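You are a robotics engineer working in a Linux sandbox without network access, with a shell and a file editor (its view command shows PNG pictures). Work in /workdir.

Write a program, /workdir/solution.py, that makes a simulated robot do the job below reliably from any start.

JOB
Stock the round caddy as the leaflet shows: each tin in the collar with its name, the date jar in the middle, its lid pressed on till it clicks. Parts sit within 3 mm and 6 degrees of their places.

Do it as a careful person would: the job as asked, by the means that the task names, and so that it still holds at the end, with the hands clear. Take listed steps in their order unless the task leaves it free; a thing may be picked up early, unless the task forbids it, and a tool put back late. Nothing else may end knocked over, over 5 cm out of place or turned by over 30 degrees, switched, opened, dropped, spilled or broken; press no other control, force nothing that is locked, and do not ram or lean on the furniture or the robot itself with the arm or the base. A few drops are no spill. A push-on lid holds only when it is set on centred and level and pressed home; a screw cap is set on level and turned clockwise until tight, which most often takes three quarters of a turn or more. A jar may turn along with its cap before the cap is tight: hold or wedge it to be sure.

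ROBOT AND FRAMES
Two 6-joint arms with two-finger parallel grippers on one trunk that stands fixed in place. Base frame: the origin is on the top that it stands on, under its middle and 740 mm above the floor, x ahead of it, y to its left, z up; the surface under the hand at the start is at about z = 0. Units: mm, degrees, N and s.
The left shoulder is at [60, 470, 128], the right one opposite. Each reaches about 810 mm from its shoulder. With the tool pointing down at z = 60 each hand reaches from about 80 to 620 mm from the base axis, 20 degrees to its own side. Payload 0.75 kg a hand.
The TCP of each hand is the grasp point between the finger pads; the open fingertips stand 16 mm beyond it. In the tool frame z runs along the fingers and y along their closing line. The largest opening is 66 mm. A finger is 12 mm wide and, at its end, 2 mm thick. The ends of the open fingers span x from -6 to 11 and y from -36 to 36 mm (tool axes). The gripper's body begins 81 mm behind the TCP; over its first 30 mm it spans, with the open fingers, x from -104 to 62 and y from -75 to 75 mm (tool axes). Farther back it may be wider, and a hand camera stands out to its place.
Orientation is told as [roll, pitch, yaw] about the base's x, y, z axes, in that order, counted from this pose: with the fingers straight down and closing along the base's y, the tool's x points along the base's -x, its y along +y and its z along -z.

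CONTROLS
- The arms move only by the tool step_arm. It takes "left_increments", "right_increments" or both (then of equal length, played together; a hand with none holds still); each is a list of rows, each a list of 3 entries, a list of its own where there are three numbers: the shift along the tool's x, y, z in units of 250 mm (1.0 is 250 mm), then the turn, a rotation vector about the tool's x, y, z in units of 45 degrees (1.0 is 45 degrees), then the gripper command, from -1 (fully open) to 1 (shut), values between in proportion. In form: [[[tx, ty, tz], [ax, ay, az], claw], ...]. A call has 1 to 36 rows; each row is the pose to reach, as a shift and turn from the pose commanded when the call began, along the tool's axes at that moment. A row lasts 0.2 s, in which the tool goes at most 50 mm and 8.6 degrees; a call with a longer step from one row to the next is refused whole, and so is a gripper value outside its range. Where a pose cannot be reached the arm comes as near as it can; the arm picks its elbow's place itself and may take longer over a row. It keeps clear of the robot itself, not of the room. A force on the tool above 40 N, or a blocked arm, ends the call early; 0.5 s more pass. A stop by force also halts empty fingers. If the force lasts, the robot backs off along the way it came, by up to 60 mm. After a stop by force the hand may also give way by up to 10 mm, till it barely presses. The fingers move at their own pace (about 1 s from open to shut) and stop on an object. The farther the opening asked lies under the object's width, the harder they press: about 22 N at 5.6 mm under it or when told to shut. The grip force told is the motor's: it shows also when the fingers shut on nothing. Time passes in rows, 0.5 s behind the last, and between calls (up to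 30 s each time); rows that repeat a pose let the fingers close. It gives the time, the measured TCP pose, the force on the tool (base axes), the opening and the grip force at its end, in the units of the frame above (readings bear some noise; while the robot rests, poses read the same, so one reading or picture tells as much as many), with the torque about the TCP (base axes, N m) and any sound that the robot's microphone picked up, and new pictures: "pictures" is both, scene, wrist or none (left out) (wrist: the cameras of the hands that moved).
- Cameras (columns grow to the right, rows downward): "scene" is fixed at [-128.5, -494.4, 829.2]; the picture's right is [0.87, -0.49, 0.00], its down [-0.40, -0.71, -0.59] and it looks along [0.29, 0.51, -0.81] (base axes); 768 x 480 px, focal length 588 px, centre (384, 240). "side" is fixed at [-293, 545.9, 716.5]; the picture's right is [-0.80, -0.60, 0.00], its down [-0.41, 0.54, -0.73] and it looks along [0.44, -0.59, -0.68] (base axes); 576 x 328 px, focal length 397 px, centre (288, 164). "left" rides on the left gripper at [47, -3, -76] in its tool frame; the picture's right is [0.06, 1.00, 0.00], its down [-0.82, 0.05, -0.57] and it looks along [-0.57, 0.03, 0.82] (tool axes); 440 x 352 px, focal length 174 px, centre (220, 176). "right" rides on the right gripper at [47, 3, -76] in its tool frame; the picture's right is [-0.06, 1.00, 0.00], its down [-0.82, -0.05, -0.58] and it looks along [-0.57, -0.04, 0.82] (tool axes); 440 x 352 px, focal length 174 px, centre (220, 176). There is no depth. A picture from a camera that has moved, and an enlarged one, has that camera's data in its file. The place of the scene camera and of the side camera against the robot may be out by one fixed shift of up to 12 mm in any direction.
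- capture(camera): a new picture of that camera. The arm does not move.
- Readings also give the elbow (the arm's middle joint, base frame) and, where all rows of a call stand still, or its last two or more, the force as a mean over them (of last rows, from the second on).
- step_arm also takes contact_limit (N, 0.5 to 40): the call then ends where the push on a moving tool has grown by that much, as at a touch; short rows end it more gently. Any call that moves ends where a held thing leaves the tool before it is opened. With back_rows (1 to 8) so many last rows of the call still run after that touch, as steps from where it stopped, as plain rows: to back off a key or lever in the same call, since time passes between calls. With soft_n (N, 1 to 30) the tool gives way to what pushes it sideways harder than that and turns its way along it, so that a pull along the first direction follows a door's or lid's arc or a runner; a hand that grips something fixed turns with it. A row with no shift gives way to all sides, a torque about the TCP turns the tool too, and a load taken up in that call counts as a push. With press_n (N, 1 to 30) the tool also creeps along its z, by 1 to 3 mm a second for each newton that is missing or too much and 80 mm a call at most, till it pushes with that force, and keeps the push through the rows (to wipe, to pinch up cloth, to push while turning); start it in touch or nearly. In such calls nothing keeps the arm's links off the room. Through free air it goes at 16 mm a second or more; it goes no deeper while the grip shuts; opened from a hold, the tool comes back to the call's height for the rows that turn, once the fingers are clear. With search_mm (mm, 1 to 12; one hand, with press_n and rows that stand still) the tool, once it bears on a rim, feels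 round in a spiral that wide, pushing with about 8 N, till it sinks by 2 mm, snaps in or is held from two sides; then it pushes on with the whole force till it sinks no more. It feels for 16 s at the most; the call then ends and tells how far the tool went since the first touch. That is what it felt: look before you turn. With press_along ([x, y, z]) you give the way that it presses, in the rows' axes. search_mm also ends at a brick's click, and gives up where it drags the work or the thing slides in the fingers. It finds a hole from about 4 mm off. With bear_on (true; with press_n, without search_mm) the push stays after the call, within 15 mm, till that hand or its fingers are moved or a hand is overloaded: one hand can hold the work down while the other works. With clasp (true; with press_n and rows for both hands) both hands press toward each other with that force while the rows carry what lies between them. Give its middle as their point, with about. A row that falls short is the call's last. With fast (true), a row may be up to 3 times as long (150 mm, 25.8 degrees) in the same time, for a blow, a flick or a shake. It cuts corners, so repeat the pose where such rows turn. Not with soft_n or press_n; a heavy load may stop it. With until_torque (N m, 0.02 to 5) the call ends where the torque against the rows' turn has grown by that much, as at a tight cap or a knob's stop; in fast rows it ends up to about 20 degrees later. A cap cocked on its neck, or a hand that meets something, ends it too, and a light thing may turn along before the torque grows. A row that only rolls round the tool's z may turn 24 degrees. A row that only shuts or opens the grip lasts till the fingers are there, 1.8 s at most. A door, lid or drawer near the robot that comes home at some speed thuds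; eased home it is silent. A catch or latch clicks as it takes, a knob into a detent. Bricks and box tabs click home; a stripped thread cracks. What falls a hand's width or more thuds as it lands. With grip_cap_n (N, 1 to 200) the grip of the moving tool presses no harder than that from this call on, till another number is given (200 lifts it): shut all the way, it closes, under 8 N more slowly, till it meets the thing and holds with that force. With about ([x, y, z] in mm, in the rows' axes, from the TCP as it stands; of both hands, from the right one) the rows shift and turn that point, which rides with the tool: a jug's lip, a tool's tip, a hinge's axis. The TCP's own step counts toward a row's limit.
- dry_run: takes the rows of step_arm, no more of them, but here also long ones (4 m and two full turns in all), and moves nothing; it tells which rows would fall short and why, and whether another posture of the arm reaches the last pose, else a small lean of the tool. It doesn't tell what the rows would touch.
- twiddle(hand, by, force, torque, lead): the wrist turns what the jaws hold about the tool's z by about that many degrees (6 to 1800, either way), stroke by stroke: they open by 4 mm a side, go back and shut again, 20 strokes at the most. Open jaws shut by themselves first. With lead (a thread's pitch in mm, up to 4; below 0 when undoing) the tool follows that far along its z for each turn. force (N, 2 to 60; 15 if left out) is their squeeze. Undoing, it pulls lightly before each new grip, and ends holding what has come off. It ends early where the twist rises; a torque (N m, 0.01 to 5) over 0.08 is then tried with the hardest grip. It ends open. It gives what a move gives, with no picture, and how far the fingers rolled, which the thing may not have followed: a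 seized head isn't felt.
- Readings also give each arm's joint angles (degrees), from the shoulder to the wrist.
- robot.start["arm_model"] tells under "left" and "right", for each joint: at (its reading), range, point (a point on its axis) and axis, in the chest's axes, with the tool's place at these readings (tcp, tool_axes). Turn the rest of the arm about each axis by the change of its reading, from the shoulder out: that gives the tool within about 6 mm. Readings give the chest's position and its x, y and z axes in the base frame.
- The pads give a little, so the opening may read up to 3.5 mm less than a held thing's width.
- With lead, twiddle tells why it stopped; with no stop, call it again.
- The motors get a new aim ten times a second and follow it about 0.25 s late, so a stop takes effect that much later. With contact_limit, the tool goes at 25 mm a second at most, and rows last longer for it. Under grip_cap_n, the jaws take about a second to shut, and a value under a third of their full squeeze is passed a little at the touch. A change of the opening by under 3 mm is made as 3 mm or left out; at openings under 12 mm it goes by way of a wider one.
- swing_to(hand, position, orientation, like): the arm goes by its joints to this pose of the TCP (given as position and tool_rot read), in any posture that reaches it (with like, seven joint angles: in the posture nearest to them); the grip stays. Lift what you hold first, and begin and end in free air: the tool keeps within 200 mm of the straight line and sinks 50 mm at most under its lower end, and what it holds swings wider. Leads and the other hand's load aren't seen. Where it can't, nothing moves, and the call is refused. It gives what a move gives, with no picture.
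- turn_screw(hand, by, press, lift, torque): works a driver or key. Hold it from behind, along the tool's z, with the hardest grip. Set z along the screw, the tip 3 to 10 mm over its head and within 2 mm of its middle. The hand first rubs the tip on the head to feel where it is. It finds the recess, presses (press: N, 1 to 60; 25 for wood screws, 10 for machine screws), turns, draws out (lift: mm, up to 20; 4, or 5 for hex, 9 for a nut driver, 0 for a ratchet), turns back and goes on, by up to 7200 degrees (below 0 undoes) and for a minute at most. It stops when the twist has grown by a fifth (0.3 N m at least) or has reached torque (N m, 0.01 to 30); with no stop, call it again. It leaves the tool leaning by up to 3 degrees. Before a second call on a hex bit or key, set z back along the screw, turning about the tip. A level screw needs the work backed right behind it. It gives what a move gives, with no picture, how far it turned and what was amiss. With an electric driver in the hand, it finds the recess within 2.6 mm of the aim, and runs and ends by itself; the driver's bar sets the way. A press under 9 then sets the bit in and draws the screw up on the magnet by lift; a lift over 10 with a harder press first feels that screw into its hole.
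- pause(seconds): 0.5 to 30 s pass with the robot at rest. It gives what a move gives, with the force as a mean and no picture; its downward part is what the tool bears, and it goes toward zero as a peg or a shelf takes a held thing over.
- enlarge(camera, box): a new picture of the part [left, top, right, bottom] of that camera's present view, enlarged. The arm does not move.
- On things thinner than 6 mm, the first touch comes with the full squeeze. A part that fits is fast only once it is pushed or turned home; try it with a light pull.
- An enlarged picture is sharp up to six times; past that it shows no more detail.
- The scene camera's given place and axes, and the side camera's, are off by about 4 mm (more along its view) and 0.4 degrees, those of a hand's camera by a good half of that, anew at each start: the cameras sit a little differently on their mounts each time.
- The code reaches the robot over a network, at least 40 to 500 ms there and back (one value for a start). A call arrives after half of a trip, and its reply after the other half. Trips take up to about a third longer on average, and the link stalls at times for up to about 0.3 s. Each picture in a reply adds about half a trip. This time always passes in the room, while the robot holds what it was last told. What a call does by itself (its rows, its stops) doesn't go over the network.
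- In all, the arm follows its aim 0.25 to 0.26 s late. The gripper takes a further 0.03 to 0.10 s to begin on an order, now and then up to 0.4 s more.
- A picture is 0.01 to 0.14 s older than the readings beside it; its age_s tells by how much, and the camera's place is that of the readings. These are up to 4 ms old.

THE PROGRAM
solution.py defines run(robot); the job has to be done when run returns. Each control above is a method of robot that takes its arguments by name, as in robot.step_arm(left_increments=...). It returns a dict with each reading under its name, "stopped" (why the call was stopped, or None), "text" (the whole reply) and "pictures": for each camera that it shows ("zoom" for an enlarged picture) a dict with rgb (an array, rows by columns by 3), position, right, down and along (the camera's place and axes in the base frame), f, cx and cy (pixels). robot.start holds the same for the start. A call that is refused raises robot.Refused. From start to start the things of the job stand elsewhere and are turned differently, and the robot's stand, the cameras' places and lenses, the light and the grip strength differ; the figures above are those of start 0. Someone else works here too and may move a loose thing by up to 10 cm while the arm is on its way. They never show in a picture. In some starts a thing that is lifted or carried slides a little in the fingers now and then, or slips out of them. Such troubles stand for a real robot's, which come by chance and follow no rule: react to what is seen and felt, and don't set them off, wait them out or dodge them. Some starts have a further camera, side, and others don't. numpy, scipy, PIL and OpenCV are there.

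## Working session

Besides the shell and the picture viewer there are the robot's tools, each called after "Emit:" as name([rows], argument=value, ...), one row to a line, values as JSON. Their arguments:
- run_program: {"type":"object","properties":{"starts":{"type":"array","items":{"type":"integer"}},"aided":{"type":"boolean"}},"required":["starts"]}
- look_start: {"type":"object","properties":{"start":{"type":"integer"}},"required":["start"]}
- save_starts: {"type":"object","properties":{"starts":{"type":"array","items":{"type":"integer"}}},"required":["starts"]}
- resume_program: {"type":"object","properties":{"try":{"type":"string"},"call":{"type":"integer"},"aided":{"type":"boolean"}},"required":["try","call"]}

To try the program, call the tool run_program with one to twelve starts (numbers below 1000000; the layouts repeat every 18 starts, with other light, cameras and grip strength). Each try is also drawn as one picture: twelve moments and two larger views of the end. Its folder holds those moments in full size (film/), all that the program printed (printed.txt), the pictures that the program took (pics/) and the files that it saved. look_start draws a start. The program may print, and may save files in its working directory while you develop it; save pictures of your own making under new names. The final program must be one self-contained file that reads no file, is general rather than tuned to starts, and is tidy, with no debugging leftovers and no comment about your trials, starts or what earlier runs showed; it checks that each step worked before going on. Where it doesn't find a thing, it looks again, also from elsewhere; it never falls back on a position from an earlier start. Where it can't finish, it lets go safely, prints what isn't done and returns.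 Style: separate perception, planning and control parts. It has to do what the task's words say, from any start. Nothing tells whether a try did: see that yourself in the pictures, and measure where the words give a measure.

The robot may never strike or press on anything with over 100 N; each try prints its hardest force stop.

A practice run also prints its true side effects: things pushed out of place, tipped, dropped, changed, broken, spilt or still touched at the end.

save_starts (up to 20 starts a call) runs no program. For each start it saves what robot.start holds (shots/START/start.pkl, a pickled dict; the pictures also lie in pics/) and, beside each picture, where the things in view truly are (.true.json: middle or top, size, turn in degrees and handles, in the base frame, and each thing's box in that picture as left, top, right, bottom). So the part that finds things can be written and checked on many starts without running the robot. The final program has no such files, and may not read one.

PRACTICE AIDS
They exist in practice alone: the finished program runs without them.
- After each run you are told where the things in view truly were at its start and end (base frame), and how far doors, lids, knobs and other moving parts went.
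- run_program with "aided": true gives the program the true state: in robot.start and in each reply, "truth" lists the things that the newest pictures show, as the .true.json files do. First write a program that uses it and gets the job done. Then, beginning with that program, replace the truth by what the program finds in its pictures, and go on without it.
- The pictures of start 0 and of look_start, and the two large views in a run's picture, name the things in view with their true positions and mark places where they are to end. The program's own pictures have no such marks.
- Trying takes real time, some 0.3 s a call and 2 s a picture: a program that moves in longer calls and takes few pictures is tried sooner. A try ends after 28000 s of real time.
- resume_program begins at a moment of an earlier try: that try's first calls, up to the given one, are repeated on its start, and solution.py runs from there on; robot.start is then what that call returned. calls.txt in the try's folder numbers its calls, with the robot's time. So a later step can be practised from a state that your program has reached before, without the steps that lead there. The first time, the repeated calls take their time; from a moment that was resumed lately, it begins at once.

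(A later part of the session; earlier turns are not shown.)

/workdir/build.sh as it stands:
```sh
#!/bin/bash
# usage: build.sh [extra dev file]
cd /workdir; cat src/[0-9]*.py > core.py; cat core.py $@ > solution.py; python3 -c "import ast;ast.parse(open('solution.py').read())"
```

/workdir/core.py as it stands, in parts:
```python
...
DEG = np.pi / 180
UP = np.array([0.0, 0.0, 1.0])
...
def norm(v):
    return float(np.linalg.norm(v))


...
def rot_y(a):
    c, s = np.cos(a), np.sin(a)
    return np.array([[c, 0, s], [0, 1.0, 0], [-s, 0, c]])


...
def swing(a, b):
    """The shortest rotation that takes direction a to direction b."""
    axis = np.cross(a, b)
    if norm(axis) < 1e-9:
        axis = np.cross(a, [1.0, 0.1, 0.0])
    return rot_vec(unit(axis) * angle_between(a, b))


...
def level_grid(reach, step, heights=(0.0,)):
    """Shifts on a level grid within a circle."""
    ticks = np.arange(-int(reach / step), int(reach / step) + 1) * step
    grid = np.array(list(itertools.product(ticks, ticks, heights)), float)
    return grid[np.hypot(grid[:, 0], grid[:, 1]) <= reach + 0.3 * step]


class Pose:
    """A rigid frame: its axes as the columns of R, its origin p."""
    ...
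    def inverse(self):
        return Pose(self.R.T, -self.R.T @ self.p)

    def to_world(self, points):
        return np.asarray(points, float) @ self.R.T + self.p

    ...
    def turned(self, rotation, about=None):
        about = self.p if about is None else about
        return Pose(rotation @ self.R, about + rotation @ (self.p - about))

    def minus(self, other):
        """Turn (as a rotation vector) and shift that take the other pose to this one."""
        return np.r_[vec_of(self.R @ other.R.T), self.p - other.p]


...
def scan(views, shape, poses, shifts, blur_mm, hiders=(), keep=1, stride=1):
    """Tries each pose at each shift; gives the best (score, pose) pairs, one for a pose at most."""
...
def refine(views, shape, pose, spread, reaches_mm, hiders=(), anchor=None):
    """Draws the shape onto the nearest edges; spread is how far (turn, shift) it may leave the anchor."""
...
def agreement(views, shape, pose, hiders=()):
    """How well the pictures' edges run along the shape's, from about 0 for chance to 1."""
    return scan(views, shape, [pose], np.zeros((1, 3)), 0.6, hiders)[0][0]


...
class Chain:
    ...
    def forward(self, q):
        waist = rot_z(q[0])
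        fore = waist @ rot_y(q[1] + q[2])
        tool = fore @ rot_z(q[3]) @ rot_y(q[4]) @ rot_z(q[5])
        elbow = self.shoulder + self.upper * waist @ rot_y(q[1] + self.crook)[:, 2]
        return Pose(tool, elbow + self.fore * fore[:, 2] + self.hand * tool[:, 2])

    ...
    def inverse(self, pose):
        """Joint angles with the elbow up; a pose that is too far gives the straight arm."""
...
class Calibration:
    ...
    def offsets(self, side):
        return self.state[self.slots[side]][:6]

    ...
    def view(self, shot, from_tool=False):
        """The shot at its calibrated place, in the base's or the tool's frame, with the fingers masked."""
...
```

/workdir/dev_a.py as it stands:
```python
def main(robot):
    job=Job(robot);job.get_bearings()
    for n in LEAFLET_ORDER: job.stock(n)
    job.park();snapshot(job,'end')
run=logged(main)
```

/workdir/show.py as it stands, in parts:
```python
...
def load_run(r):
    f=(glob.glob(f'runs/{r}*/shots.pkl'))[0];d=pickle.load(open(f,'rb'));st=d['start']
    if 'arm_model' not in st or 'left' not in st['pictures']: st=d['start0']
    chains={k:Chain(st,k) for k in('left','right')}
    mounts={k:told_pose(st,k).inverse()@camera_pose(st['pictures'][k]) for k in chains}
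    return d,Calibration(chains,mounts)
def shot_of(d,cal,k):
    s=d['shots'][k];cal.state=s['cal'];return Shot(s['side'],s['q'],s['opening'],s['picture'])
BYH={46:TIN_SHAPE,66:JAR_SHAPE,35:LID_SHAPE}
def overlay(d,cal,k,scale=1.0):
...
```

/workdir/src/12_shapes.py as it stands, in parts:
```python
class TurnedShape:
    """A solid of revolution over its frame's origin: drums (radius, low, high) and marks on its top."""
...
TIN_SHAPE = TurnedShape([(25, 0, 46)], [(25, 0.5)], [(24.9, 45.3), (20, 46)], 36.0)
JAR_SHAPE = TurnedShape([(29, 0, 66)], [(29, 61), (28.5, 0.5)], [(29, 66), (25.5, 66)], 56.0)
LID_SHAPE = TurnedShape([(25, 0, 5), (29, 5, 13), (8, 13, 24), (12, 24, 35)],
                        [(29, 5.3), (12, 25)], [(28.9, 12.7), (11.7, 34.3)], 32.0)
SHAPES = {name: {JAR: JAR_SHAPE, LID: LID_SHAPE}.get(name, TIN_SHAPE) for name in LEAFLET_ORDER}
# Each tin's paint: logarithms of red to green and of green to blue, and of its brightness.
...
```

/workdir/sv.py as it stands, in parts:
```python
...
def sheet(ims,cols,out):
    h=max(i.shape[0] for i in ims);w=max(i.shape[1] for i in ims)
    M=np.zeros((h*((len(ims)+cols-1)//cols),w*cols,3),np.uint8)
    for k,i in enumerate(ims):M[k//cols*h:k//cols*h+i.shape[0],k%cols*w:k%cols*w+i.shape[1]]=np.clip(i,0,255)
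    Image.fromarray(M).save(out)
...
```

View /workdir/v/a.png

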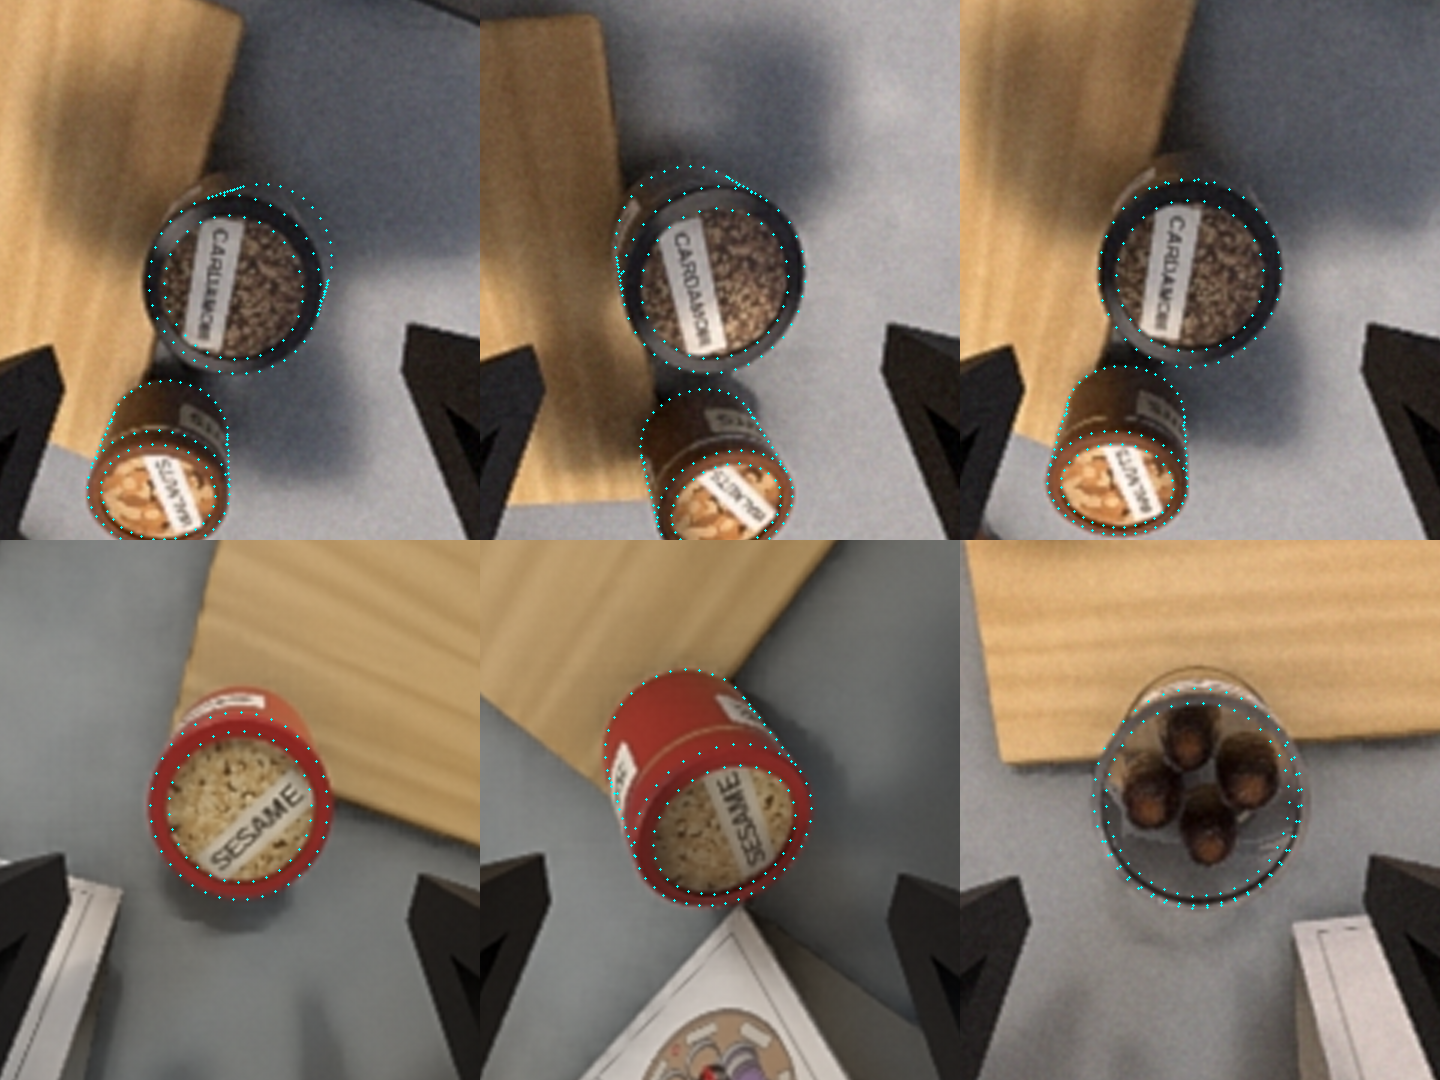

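```bash
cd /workdir; python3 - <<'EOF'
p='src/12_shapes.py';s=open(p).read()
a=s.index('JAR_SHAPE = ');b=s.index('SHAPES = {')
s=s[:a]+'''JAR_SHAPE = TurnedShape([(29, 0, 66)], [(29, 60.5), (28.5, 0.5)], [(29, 66), (26, 66)], 56.0)
LID_SHAPE = TurnedShape([(25, 0, 6), (29, 6, 12.5), (8.2, 12.5, 23), (12.9, 23, 33)],
                        [(29, 6.6), (12.9, 23.2)], [(28.9, 12.3), (12.7, 32.6)], 31.5)
'''+s[b:]
open(p,'w').write(s)
EOF
./build.sh dev_log.py dev_a.py; cat > t_hand.py <<'EOF'
from show import *
import os,collections
BYH[33]=LID_SHAPE
def things(t):return t['things'] if isinstance(t,dict) else t
def cases(pre):
  for r in sorted(glob.glob('runs/'+pre+'*')):
    if not os.path.exists(r+'/shots.pkl'):continue
    d,cal=load_run(r[5:]);cnt=collections.Counter()
    for kind,k,h,R,p in d['events']:
        if kind!='hand':continue
        sh=shot_of(d,cal,k);tool=cal.chains[sh.side].forward(sh.q+cal.offsets(sh.side));part=tool@Pose(R,p);mid=part.to_world(h/2*UP)
        T=min((t for t in things(d['shots'][k]['truth']) if t['size'][0]<60 and abs(t['size'][2]-h)<3),key=lambda t:norm(t['centre']-mid),default=None)
        if T is None or T['tilt']>0:continue
        cnt[T['name']]+=1
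        if cnt[T['name']]>3:continue
        sp=BYH[h];up=part.turned(swing(part.axis,UP),about=tool.p)
        yield r[5:],k,T['name'],sp,cal.view(sh,True),tool.inverse()@up
if __name__=='__main__':
  out=collections.defaultdict(list)
  for r,k,name,sp,v,hold in cases('018'):
    st=scan([v],sp,[hold],level_grid(10,1.0)[:,[0,2,1]],1.0)[0][1];re=(2,1.5,1.2,1,.8)
    a=refine([v],sp,st,np.array([.1*DEG,.1*DEG,.1*DEG,3,1,3]),re).pose
    b=refine([v],sp,a,np.array([1*DEG,5*DEG,.1*DEG,4,1,4]),re).pose
    out[name if 'date' in name else 'tin'].append([agreement([v],sp,a),*(a.p-hold.p),b.minus(a)[1]/DEG,agreement([v],sp,b)])
    if abs(b.minus(a)[1]/DEG)>3.5 or norm(a.p-hold.p)>4:print(r,k,name,np.array(out[name if 'date' in name else 'tin'][-1]))
  for n,o in out.items():o=np.array(o);print(n,len(o),o.mean(0),o.std(0),o[:,0].min())
EOF
python3 t_hand.py
```

```text
018_start22 37 date jar lid [ 0.51 -6.86  0.05  4.08  0.34  0.51]
018_start23 38 date jar lid [ 0.39 -5.57 -0.2   8.1  -0.24  0.39]
018_start24 55 date jar lid [ 0.43 -2.53  0.57  3.13 -1.02  0.43]
018_start24 56 date jar lid [ 0.46 -3.8  -0.12  2.91  0.14  0.46]
018_start26 37 date jar lid [ 0.51 -6.19  0.08 -0.   -0.42  0.51]
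date jar 17 [ 0.55  0.04 -0.01 -0.62  0.1   0.55] [0.03 0.33 0.18 1.48 0.19 0.03] 0.4747806787490845
date jar lid 18 [ 0.5  -1.42  0.02  0.65 -0.14  0.5 ] [0.04 2.44 0.15 2.4  0.44 0.04] 0.3900434672832489
tin 117 [ 0.6   0.05 -0.01 -0.13  0.1   0.61] [0.04 0.13 0.06 0.46 0.4  0.03] 0.522714376449585
```

```bash
cd /workdir; cat > t_hand2.py <<'EOF'
from t_hand import *
out=collections.defaultdict(list);angs=np.arange(-12,13,3)
for r,k,name,sp,v,hold in cases('018'):
    re=(2,1.5,1.2,1,.8);sc=[]
    for a in angs:
        h=hold.turned(rot_y(a*DEG),about=hold.to_world(sp.height*UP))
        st=scan([v],sp,[h],level_grid(8,1.0)[:,[0,2,1]],1.0)[0][1]
        f=refine([v],sp,st,np.array([.1*DEG,.1*DEG,.1*DEG,3,1,3]),re).pose;sc.append(agreement([v],sp,f))
    out[name if 'date' in name else 'tin'].append(np.array(sc)-sc[4])
for n,o in out.items():o=np.array(o);print(n,o.mean(0).round(3).tolist(),'\n best',np.bincount(o.argmax(1),minlength=9),'max gain',np.sort(o.max(1))[-4:].round(3).tolist())
EOF
python3 t_hand2.py
```

```text
date jar [-0.174, -0.146, -0.12, -0.063, 0.0, -0.04, -0.085, -0.122, -0.19] 
 best [ 1  0  0  1 14  1  0  0  0] max gain [0.0, 0.001, 0.011, 0.018]
date jar lid [-0.028, -0.034, -0.033, -0.017, 0.0, -0.022, -0.041, -0.068, -0.112] 
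 best [ 4  1  1  0 12  0  0  0  0] max gain [0.02, 0.023, 0.026, 0.059]
tin [-0.085, -0.08, -0.064, -0.057, 0.0, -0.05, -0.069, -0.111, -0.139] 
 best [ 1  2  1  2 95 12  4  0  0] max gain [0.019, 0.02, 0.026, 0.03]
```

```bash
cd /workdir; for s in 20 26; do grep -B9 -A10 "TEXT.*left the tool" runs/018_start$s/log.txt | cut -c1-180; echo; done; grep -B3 "== call.*recover" runs/018_start27/log.txt runs/018_start20/log.txt runs/018_start24/log.txt | grep -A1 "go down" | grep "== call"
```

```text
  plan walnut left 1.6 tilt 0 final from [194.1 -75.8   8.3] 21
      shot 91 left t=876 [195.8 -35.9 113. ] open 65.7 true ([191.0, -68.0, 30.0], 86.0, 22)
        parts walnut [197.3 -80.1   7.7] 25
          straight [189.8 -51.8  71.4] err [-1.1  0.6  0.2] [-0.   0.1  0.1] F [2.0, -9.9, -0.4]
      shot 92 left t=881 [188.5 -51.1  71.4] open 65.7 true ([191.0, -68.0, 30.0], 86.0, 22)
          straight [193.7 -65.8  39.8] err [-1.5  0.6 -1.4] [ 0.3 -0.1 -0.1] F [-3.0, 9.5, -4.2]
          straight [193.5 -65.5  57.1] err [-0.3  2.1 -4. ] [ 0.3 -0.  -0.2] F [0.3, -0.6, -2.8]
      shot 93 left t=892 [193.3 -63.5  53.2] open 48.9 true ([193.0, -67.0, 45.0], 86.0, 22)
        in hand 0.52 [-13.9   0.   35.8] [18.   0.2]
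      TEXT 304 ['stopped in row 12 (left hand): the held thing left the tool; the commanded pose is now the measured one']
Looking again: the left arm did not finish its move (stopped in row 12 (left hand): the held thing left the tool; the commanded pose is now the measured one).
== call 304 recover
          straight [211.1  18.2 162.7] err [ 1.4 -0.3 12. ] [-1.3 -0.6 -0.1] F [-1.1, 5.9, -5.6]
      shot 94 left t=910 [221.9  -3.8 206.6] open 66.0 true ([196.0, -40.0, 25.0], 170.0, 90)
      shot 95 left t=916 [269.7  91.4 205.7] open 66.0 true ([196.0, -40.0, 25.0], 170.0, 90)
      shot 96 left t=923 [174.8 135.8 203. ] open 66.0 true ([196.0, -40.0, 25.0], 170.0, 90)
      shot 97 left t=929 [124.7  42.5 205.1] open 66.0 true ([196.0, -40.0, 25.0], 170.0, 90)
        parts 
      shot 98 left t=936 [257.6  98.2 215.9] open 66.0 true ([196.0, -40.0, 25.0], 170.0, 90)
      shot 99 left t=943 [396.1 187.6 217.7] open 66.0 true ([196.0, -40.0, 25.0], 170.0, 90)

  plan pumpkin seed right 4.8 tilt 20 final from [ 286.3 -189.1    7.8] 0
      shot 54 right t=405 [ 271.7 -208.8  114.7] open 66.1 true ([293.0, -185.0, 33.0], 83.0, 0)
        parts pumpkin seed [ 288.  -187.2    7.8] 0
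          straight [ 280.9 -196.4   75.8] err [-1.2  0.8  0.7] [-0.1  0.2  0.2] F [5.9, 8.8, 1.0]
      shot 55 right t=409 [ 279.7 -196.    76.3] open 66.1 true ([293.0, -185.0, 33.0], 83.0, 0)
          straight [ 287.8 -187.1   44.7] err [ 0.7 -0.1  0.6] [0.2 0.  0.1] F [0.9, 2.8, -0.3]
          straight [ 288.8 -187.7   63.3] err [-0.1 -1.2 -3.1] [-0.4  0.1 -0.2] F [5.5, 5.9, -2.0]
      shot 56 right t=418 [ 288.6 -188.8   60.3] open 48.7 true ([294.0, -187.0, 48.0], 82.0, 1)
        in hand 0.63 [12.8  0.1 34. ] [-19.7  -0.1]
      TEXT 164 ['stopped in row 9 (right hand): the held thing left the tool; the commanded pose is now the measured one']
Looking again: the right arm did not finish its move (stopped in row 9 (right hand): the held thing left the tool; the commanded pose is now the measured one).
== call 164 recover
          straight [ 334.8 -109.4  127.1] err [0.3 0.  8. ] [ 1.1 -0.8  0.1] F [6.0, 6.5, 1.8]
      shot 57 right t=432 [350.5 -81.8 206.4] open 66.1 true ([320.0, -151.0, 23.0], 81.0, 0)
      shot 58 right t=437 [ 363.6 -188.9  205.3] open 66.1 true ([320.0, -151.0, 23.0], 81.0, 0)
      shot 59 right t=443 [ 259.7 -201.4  201.9] open 66.1 true ([320.0, -151.0, 23.0], 81.0, 0)
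      shot 60 right t=448 [243.8 -98.9 205.5] open 66.1 true ([320.0, -151.0, 23.0], 81.0, 0)
        parts pumpkin seed [ 315.1 -155.    -1.6] 0 walnut [ 148.1 -187.2   -2.2] 0
  plan pumpkin seed right 5.0 tilt 20 final from [ 315.1 -155.    -1.6] 0
      shot 61 right t=454 [ 308.5 -178.2  106.4] open 66.1 true ([320.0, -151.0, 23.0], 81.0, 0)

runs/018_start27/log.txt:== call 179 recover
runs/018_start27/log.txt:== call 192 recover
runs/018_start20/log.txt:== call 79 recover
runs/018_start20/log.txt:== call 93 recover
runs/018_start24/log.txt:== call 234 recover
runs/018_start24/log.txt:== call 267 recover
runs/018_start24/log.txt:== call 351 recover
```

```bash
cd /workdir; cat > t_v.py <<'EOF'
from show import *
d,cal=load_run('018_start29');ims=[cv2.resize(np.asarray(d['start']['pictures'][k]['rgb']),(660,412)) for k in('scene','side')]
d,cal=load_run('018_start20')
sheet(ims,2,'v/b.png');A=np.asarray(Image.open('v/b.png'))
sheet([overlay(d,cal,k,1) for k in (94,95,97)],3,'v/a.png');B=np.asarray(Image.open('v/a.png'))
Image.fromarray(np.vstack([A,B])).save('v/a.png')
EOF
python3 t_v.py
```

```text
(no output)
```

View /workdir/v/a.png

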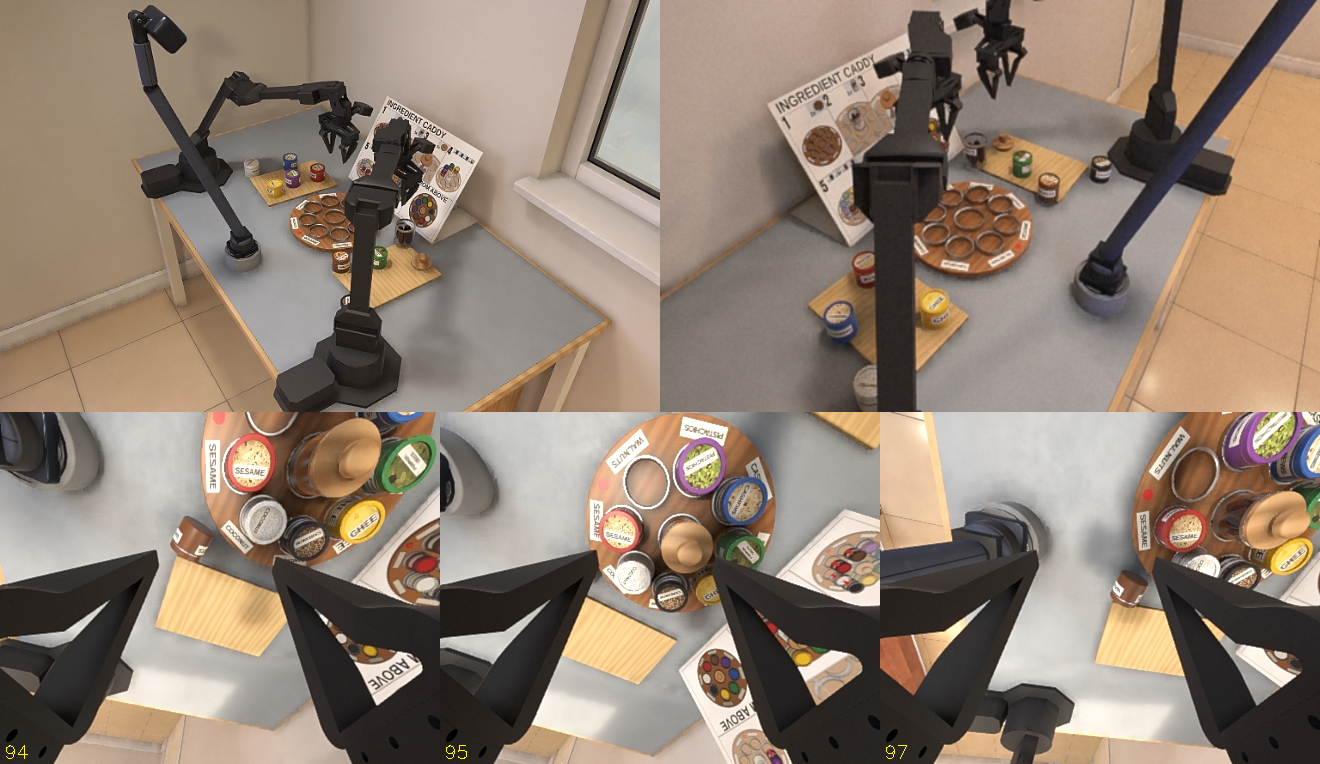

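```bash
cd /workdir; ls; wc -l src/*.py dev_*.py; cat build.sh; cat src/00_head.py src/10_things.py src/12_shapes.py
```

```text
__pycache__
an1.py
an2.py
ba.pkl
ba.py
build.sh
cal.py
cols.pkl
core.py
crop.py
dev_a.py
dev_b.py
dev_log.py
dev_step.py
dev_survey.py
kin0.py
lib0.py
mont.py
parts.pkl
pics
runs
shots
show.py
solution.py
src
start0
summ.sh
sv.py
t_caddy.py
t_col.py
t_col2.py
t_find.py
t_fit.py
t_fit2.py
t_guard.py
t_guard2.py
t_hand.py
t_hand2.py
t_leaf.py
t_lid.py
t_plan.py
t_seed.py
t_slide.py
t_stiff.py
t_v.py
t_zoom.py
t_zoom2.py
util.py
v
  154 src/00_head.py
   95 src/10_things.py
   71 src/12_shapes.py
  192 src/20_view.py
   61 src/22_caddy.py
  210 src/24_parts.py
  142 src/30_kin.py
   16 src/32_route.py
  221 src/34_plan.py
  158 src/40_arm.py
  322 src/50_job.py
    5 dev_a.py
   19 dev_b.py
  103 dev_log.py
   24 dev_step.py
   50 dev_survey.py
 1843 total
#!/bin/bash
# usage: build.sh [extra dev file]
cd /workdir; cat src/[0-9]*.py > core.py; cat core.py $@ > solution.py; python3 -c "import ast;ast.parse(open('solution.py').read())"
"""Stock the round caddy in the leaflet's order: date jar, its lid, then the eight tins.

Perception fits edge models of the caddy and the parts to the pictures, planning picks
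arm, grasp and route against a clearance model, and control drives the soft joints with
their friction made up for. Lengths are in mm, angles in radians unless a name says deg.
"""
import itertools
from dataclasses import dataclass, field

import cv2
import numpy as np
from scipy.optimize import linear_sum_assignment
from scipy.spatial.transform import Rotation

# ======================================================================================
# Geometry
# ======================================================================================

DEG = np.pi / 180
UP = np.array([0.0, 0.0, 1.0])
TOOL_DOWN = np.diag([-1.0, 1.0, -1.0])


class Trouble(Exception):
    """A step did not work out; the caller may look again and retry."""


def unit(v):
    v = np.asarray(v, float)
    return v / np.maximum(np.linalg.norm(v, axis=-1, keepdims=True), 1e-12)


def norm(v):
    return float(np.linalg.norm(v))


def wrap(angle):
    return (angle + np.pi) % (2 * np.pi) - np.pi


def angle_between(a, b):
    return float(np.arccos(np.clip(unit(a) @ unit(b), -1, 1)))


def rot_z(a):
    c, s = np.cos(a), np.sin(a)
    return np.array([[c, -s, 0], [s, c, 0], [0, 0, 1.0]])


def rot_y(a):
    c, s = np.cos(a), np.sin(a)
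    return np.array([[c, 0, s], [0, 1.0, 0], [-s, 0, c]])


def rot_vec(v):
    return cv2.Rodrigues(np.asarray(v, float))[0]


def vec_of(rotation):
    return Rotation.from_matrix(rotation).as_rotvec()


def swing(a, b):
    """The shortest rotation that takes direction a to direction b."""
    axis = np.cross(a, b)
    if norm(axis) < 1e-9:
        axis = np.cross(a, [1.0, 0.1, 0.0])
    return rot_vec(unit(axis) * angle_between(a, b))


def heading(a):
    """Level unit vectors at the angles a."""
    a = np.asarray(a, float)
    return np.stack([np.cos(a), np.sin(a), np.zeros_like(a)], -1)


def around(count, phase=0.0):
    return heading(phase + np.arange(count) * 2 * np.pi / count)


def level_grid(reach, step, heights=(0.0,)):
    """Shifts on a level grid within a circle."""
    ticks = np.arange(-int(reach / step), int(reach / step) + 1) * step
    grid = np.array(list(itertools.product(ticks, ticks, heights)), float)
    return grid[np.hypot(grid[:, 0], grid[:, 1]) <= reach + 0.3 * step]


class Pose:
    """A rigid frame: its axes as the columns of R, its origin p."""

    def __init__(self, R=None, p=(0, 0, 0)):
        self.R = np.eye(3) if R is None else np.asarray(R, float)
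        self.p = np.asarray(p, float)

    def __matmul__(self, other):
        return Pose(self.R @ other.R, self.R @ other.p + self.p)

    @property
    def axis(self):
        return self.R[:, 2]

    @property
    def yaw(self):
        return float(np.arctan2(self.R[1, 0], self.R[0, 0]))

    def inverse(self):
        return Pose(self.R.T, -self.R.T @ self.p)

    def to_world(self, points):
        return np.asarray(points, float) @ self.R.T + self.p

    def to_local(self, points):
        return (np.asarray(points, float) - self.p) @ self.R

    def shifted(self, shift):
        return Pose(self.R, self.p + shift)

    def turned(self, rotation, about=None):
        about = self.p if about is None else about
        return Pose(rotation @ self.R, about + rotation @ (self.p - about))

    def minus(self, other):
        """Turn (as a rotation vector) and shift that take the other pose to this one."""
        return np.r_[vec_of(self.R @ other.R.T), self.p - other.p]


@dataclass
class Cylinder:
    """A solid cylinder along the z axis of its pose."""
    pose: Pose
    radius: float
    low: float
    high: float

    def distance(self, points):
        local = self.pose.to_local(points)
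        out = np.hypot(local[..., 0], local[..., 1]) - self.radius
        over = np.maximum(self.low - local[..., 2], local[..., 2] - self.high)
        return np.hypot(np.maximum(out, 0), np.maximum(over, 0)) + np.minimum(np.maximum(out, over), 0)

    def hides(self, points, eye, grow=0.0):
        """Which of the points lie behind this cylinder as seen from the eye."""
        start = self.pose.to_local(points)
        ray = self.pose.to_local(eye) - start
        a = ray[:, 0] ** 2 + ray[:, 1] ** 2 + 1e-9
        b = start[:, 0] * ray[:, 0] + start[:, 1] * ray[:, 1]
        root = b * b - a * (start[:, 0] ** 2 + start[:, 1] ** 2 - (self.radius + grow) ** 2)
        half = np.sqrt(np.maximum(root, 0))
        rise = np.where(np.abs(ray[:, 2]) < 1e-6, 1e-6, ray[:, 2])
        ends = (np.array([[self.low - grow], [self.high + grow]]) - start[:, 2]) / rise
        enter = np.maximum(np.maximum((-b - half) / a, ends.min(0)), 0)
        leave = np.minimum(np.minimum((-b + half) / a, ends.max(0)), 1)
        return (root > 0) & (enter < leave)


# ======================================================================================
# What the things and the hand look like
# ======================================================================================

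PLATE_RADIUS, PLATE_TOP, COLLAR_TOP, COLLAR_RING = 138.0, 20.0, 32.0, 82.0
RED_DOT = np.array([-125.0, 0.0, PLATE_TOP])
BOARD_TOP = 10.0
JAR, LID = "date jar", "date jar lid"
# The collars' names anticlockwise from the red dot, as the leaflet shows them from above.
COLLAR_NAMES = ["sesame", "coconut", "cardamom", "ghee", "pumpkin seed", "cashew", "pistachio", "walnut"]
LEAFLET_ORDER = [JAR, LID, "pistachio", "cashew", "pumpkin seed", "ghee",
                 "cardamom", "coconut", "sesame", "walnut"]
COLLARS = dict(zip(COLLAR_NAMES, COLLAR_RING * around(8, 202.5 * DEG)))
COLLARS[JAR] = np.zeros(3)


def circle_edges(centre, radius, outward, count):
    """Points of a level circle, with tangents that have the side 'outward' (+1, -1) on their right."""
    spokes = around(count, 0.5 * np.pi / count)
    return np.asarray(centre) + radius * spokes, outward * np.cross(UP, spokes)


class CaddyShape:
    """The caddy's edges between wood and not wood; the latter lies right of each tangent."""
    signed = True

    def __init__(self):
        rims, flat = [], []
        for name, centre in COLLARS.items():
            bore = 30.0 if name == JAR else 26.0
            rims.append(circle_edges(centre + COLLAR_TOP * UP, bore + 3, -1, 32))
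            rims.append(circle_edges(centre + (COLLAR_TOP - 1.4) * UP, bore, 1, 32))
        for out in around(8, 22.5 * DEG):
            centre, side = 122.6 * out + (PLATE_TOP + 0.6) * UP, np.cross(UP, out)
            for sign in (-1, 1):
                for across, along, count in ((8.6 * out, 25 * side, 9), (27.2 * side, 6 * out, 4)):
                    points = centre + sign * across + np.outer(np.linspace(-1, 1, count), along)
                    flat.append((points, np.tile(-sign * np.cross(UP, unit(across)), (count, 1))))
        self.rims = [np.vstack(part) for part in zip(*rims)]
        self.labels = [np.vstack(part) for part in zip(*flat)]
        self.plate = circle_edges((PLATE_TOP - 0.7) * UP, PLATE_RADIUS, 1, 96)
        self.collars = [Cylinder(Pose(p=centre), 34.0 if name == JAR else 30.0, PLATE_TOP, COLLAR_TOP + 1)
                        for name, centre in COLLARS.items()]

    def edges(self, eye):
        far = ((eye - self.plate[0])[:, :2] * self.plate[0][:, :2]).sum(1) < 0
        low = [np.vstack([a, b[far]]) for a, b in zip(self.labels, self.plate)]
        seen = ~np.any([collar.hides(low[0], eye) for collar in self.collars], axis=0)
        return np.vstack([self.rims[0], low[0][seen]]), np.vstack([self.rims[1], low[1][seen]])


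CADDY = CaddyShape()

# Cross-sections of a finger: tool z, x from, x to, and y from, y to beyond half the opening.
FINGER_SECTIONS = np.array([[16, -4, 7, 0, 2], [8, -6, 9, 0.3, 5], [0, -8, 11, 0.5, 8], [-8, -11, 13, 0.8, 11],
                            [-16, -13, 15, 1, 13.5], [-26, -17, 18, 1.5, 17], [-36, -20, 21, 2, 20],
                            [-46, -24, 27, 2.2, 22], [-56, -27, 31, 2.5, 23], [-72, -22, 23, 2.5, 23]])
FULL_OPENING = 66.0


def finger_points(side, opening):
    """Points on one finger's outline in the tool frame."""
    return np.array([[x, side * (opening / 2 + y), z] for z, x0, x1, y0, y1 in FINGER_SECTIONS
                     for x in (x0, (x0 + x1) / 2, x1) for y in (y0, y1)])



class FingerGap:
    """The two fingers' inner edges as the hand's camera sees them, in the tool frame."""
    signed = False

    def __init__(self, opening):
        edge = np.linspace([-3.8, opening / 2, 10.0], [-11.0, opening / 2, -40.0], 30)
        self.points = np.vstack([edge, edge * [1, -1, 1]])
        self.tangents = np.tile(unit(edge[-1] - edge[0]), (60, 1))

    def edges(self, eye):
        return self.points, self.tangents


def box_points(*sides):
    """Points on a box's outside; each side is given as (from, to, number of points)."""
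    return np.array(list(itertools.product(*(np.linspace(*side) for side in sides))))


# The hand behind the fingers: its camera, the fingers' rail, the bracket opposite the camera, the wrist.
HAND_BODY = np.vstack([box_points((33, 62, 3), (-17, 17, 3), (-92, -63, 2)),
                       box_points((-35, 30, 4), (-75, 75, 9), (-70, -70, 1)),
                       box_points((-110, -50, 4), (-28, 28, 4), (-140, -88, 2)),
                       box_points((-45, 45, 2), (-45, 45, 2), (-200, -110, 3))])


def hand_points(opening):
    return np.vstack([finger_points(-1, opening), finger_points(1, opening), HAND_BODY])

class TurnedShape:
    """A solid of revolution over its frame's origin: drums (radius, low, high) and marks on its top."""
    signed = False

    def __init__(self, drums, rings, telling, grip_height):
        self.drums = [Cylinder(Pose(), *drum) for drum in drums]
        self.grip_height, self.grip_width = grip_height, 2 * self.drums[-1].radius
        self.skin = np.vstack([d.radius * around(16) + z * UP for d in self.drums for z in (d.low, d.high)])
        self.radius, self.height = max(d.radius for d in self.drums), self.drums[-1].high
        self.telling = telling  # the rings (radius, height) that show best from above
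        circles = [circle_edges(z * UP, r, 1, int(1.5 * r)) for r, z in telling + rings]
        self.rings = [np.vstack(part) for part in zip(*circles)]

    def solids(self, pose):
        return [Cylinder(pose, d.radius, d.low, d.high) for d in self.drums]

    def edges(self, eye):
        points, tangents = [self.rings[0]], [self.rings[1]]
        bearing, away = np.arctan2(eye[1], eye[0]), np.hypot(eye[0], eye[1])
        for drum in self.drums:
            if away > 1.3 * drum.radius:
                heights = np.arange(drum.low + 2, drum.high - 1, 4.5)
                for side in (-1, 1):
                    rim = drum.radius * heading(bearing + side * np.arccos(drum.radius / away))
                    points.append(rim + np.outer(heights, UP))
                    tangents.append(np.tile(UP, (len(heights), 1)))
        points, tangents = np.vstack(points), np.vstack(tangents)
        seen = ~np.any([drum.hides(points, eye, -0.8) for drum in self.drums], axis=0)
        return points[seen], tangents[seen]

    def resting(self, axis, place, floor):
        """Its pose with this axis, its middle over the place, and its lowest point on the floor."""
        across = np.hypot(axis[0], axis[1])
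        lowest = min(z * axis[2] - d.radius * across for d in self.drums for z in (d.low, d.high))
        return Pose(swing(UP, axis), np.r_[(place - 0.5 * self.height * axis)[:2], floor - lowest])

    def middle(self, pose):
        return pose.to_world(0.5 * self.height * UP)


TIN_SHAPE = TurnedShape([(25, 0, 46)], [(25, 0.5)], [(24.9, 45.3), (20, 46)], 36.0)
JAR_SHAPE = TurnedShape([(29, 0, 66)], [(29, 60.5), (28.5, 0.5)], [(29, 66), (26, 66)], 56.0)
LID_SHAPE = TurnedShape([(25, 0, 6), (29, 6, 12.5), (8.2, 12.5, 23), (12.9, 23, 33)],
                        [(29, 6.6), (12.9, 23.2)], [(28.9, 12.3), (12.7, 32.6)], 31.5)
SHAPES = {name: {JAR: JAR_SHAPE, LID: LID_SHAPE}.get(name, TIN_SHAPE) for name in LEAFLET_ORDER}
# Each tin's paint: logarithms of red to green and of green to blue, and of its brightness.
TIN_PAINTS = {"pistachio": (0.43, -0.40, 4.6), "cashew": (-0.19, -0.33, 4.55), "pumpkin seed": (-0.33, 0.45, 4.45),
              "ghee": (0.24, 0.97, 4.65), "cardamom": (0.08, 0.08, 4.05), "coconut": (0.06, 0.08, 5.1),
              "sesame": (0.89, 0.14, 4.25), "walnut": (0.37, 0.35, 4.3)}
PAINT_SCATTER = np.array([0.09, 0.14, 0.28])


class Leaflet:
    """The leaning sheet on its stand; the origin is the middle of its lower edge."""
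    signed = False
    WIDTH, LENGTH, SLOPE = 420.0, 297.0, rot_y(28 * DEG)[:, 2]

    def __init__(self, pose=None):
        self.pose = pose

    def edges(self, eye):
        side = np.array([0.0, 1.0, 0.0])
        across, up = np.outer(np.linspace(-0.5, 0.5, 40), self.WIDTH * side), np.outer(np.linspace(0, 1, 30), self.LENGTH * self.SLOPE)
        points = np.vstack([across, across + up[-1], up + across[0], up + across[-1]]) + 2 * UP
        return points, np.vstack([np.tile(side, (80, 1)), np.tile(self.SLOPE, (60, 1))])

    def distance(self, points):
        x, y, z = np.moveaxis(self.pose.to_local(points), -1, 0)
        face = np.maximum(z * self.SLOPE[0] - x * self.SLOPE[2], z - self.LENGTH * self.SLOPE[2])
        return np.maximum(face, np.abs(y) - self.WIDTH / 2)
```

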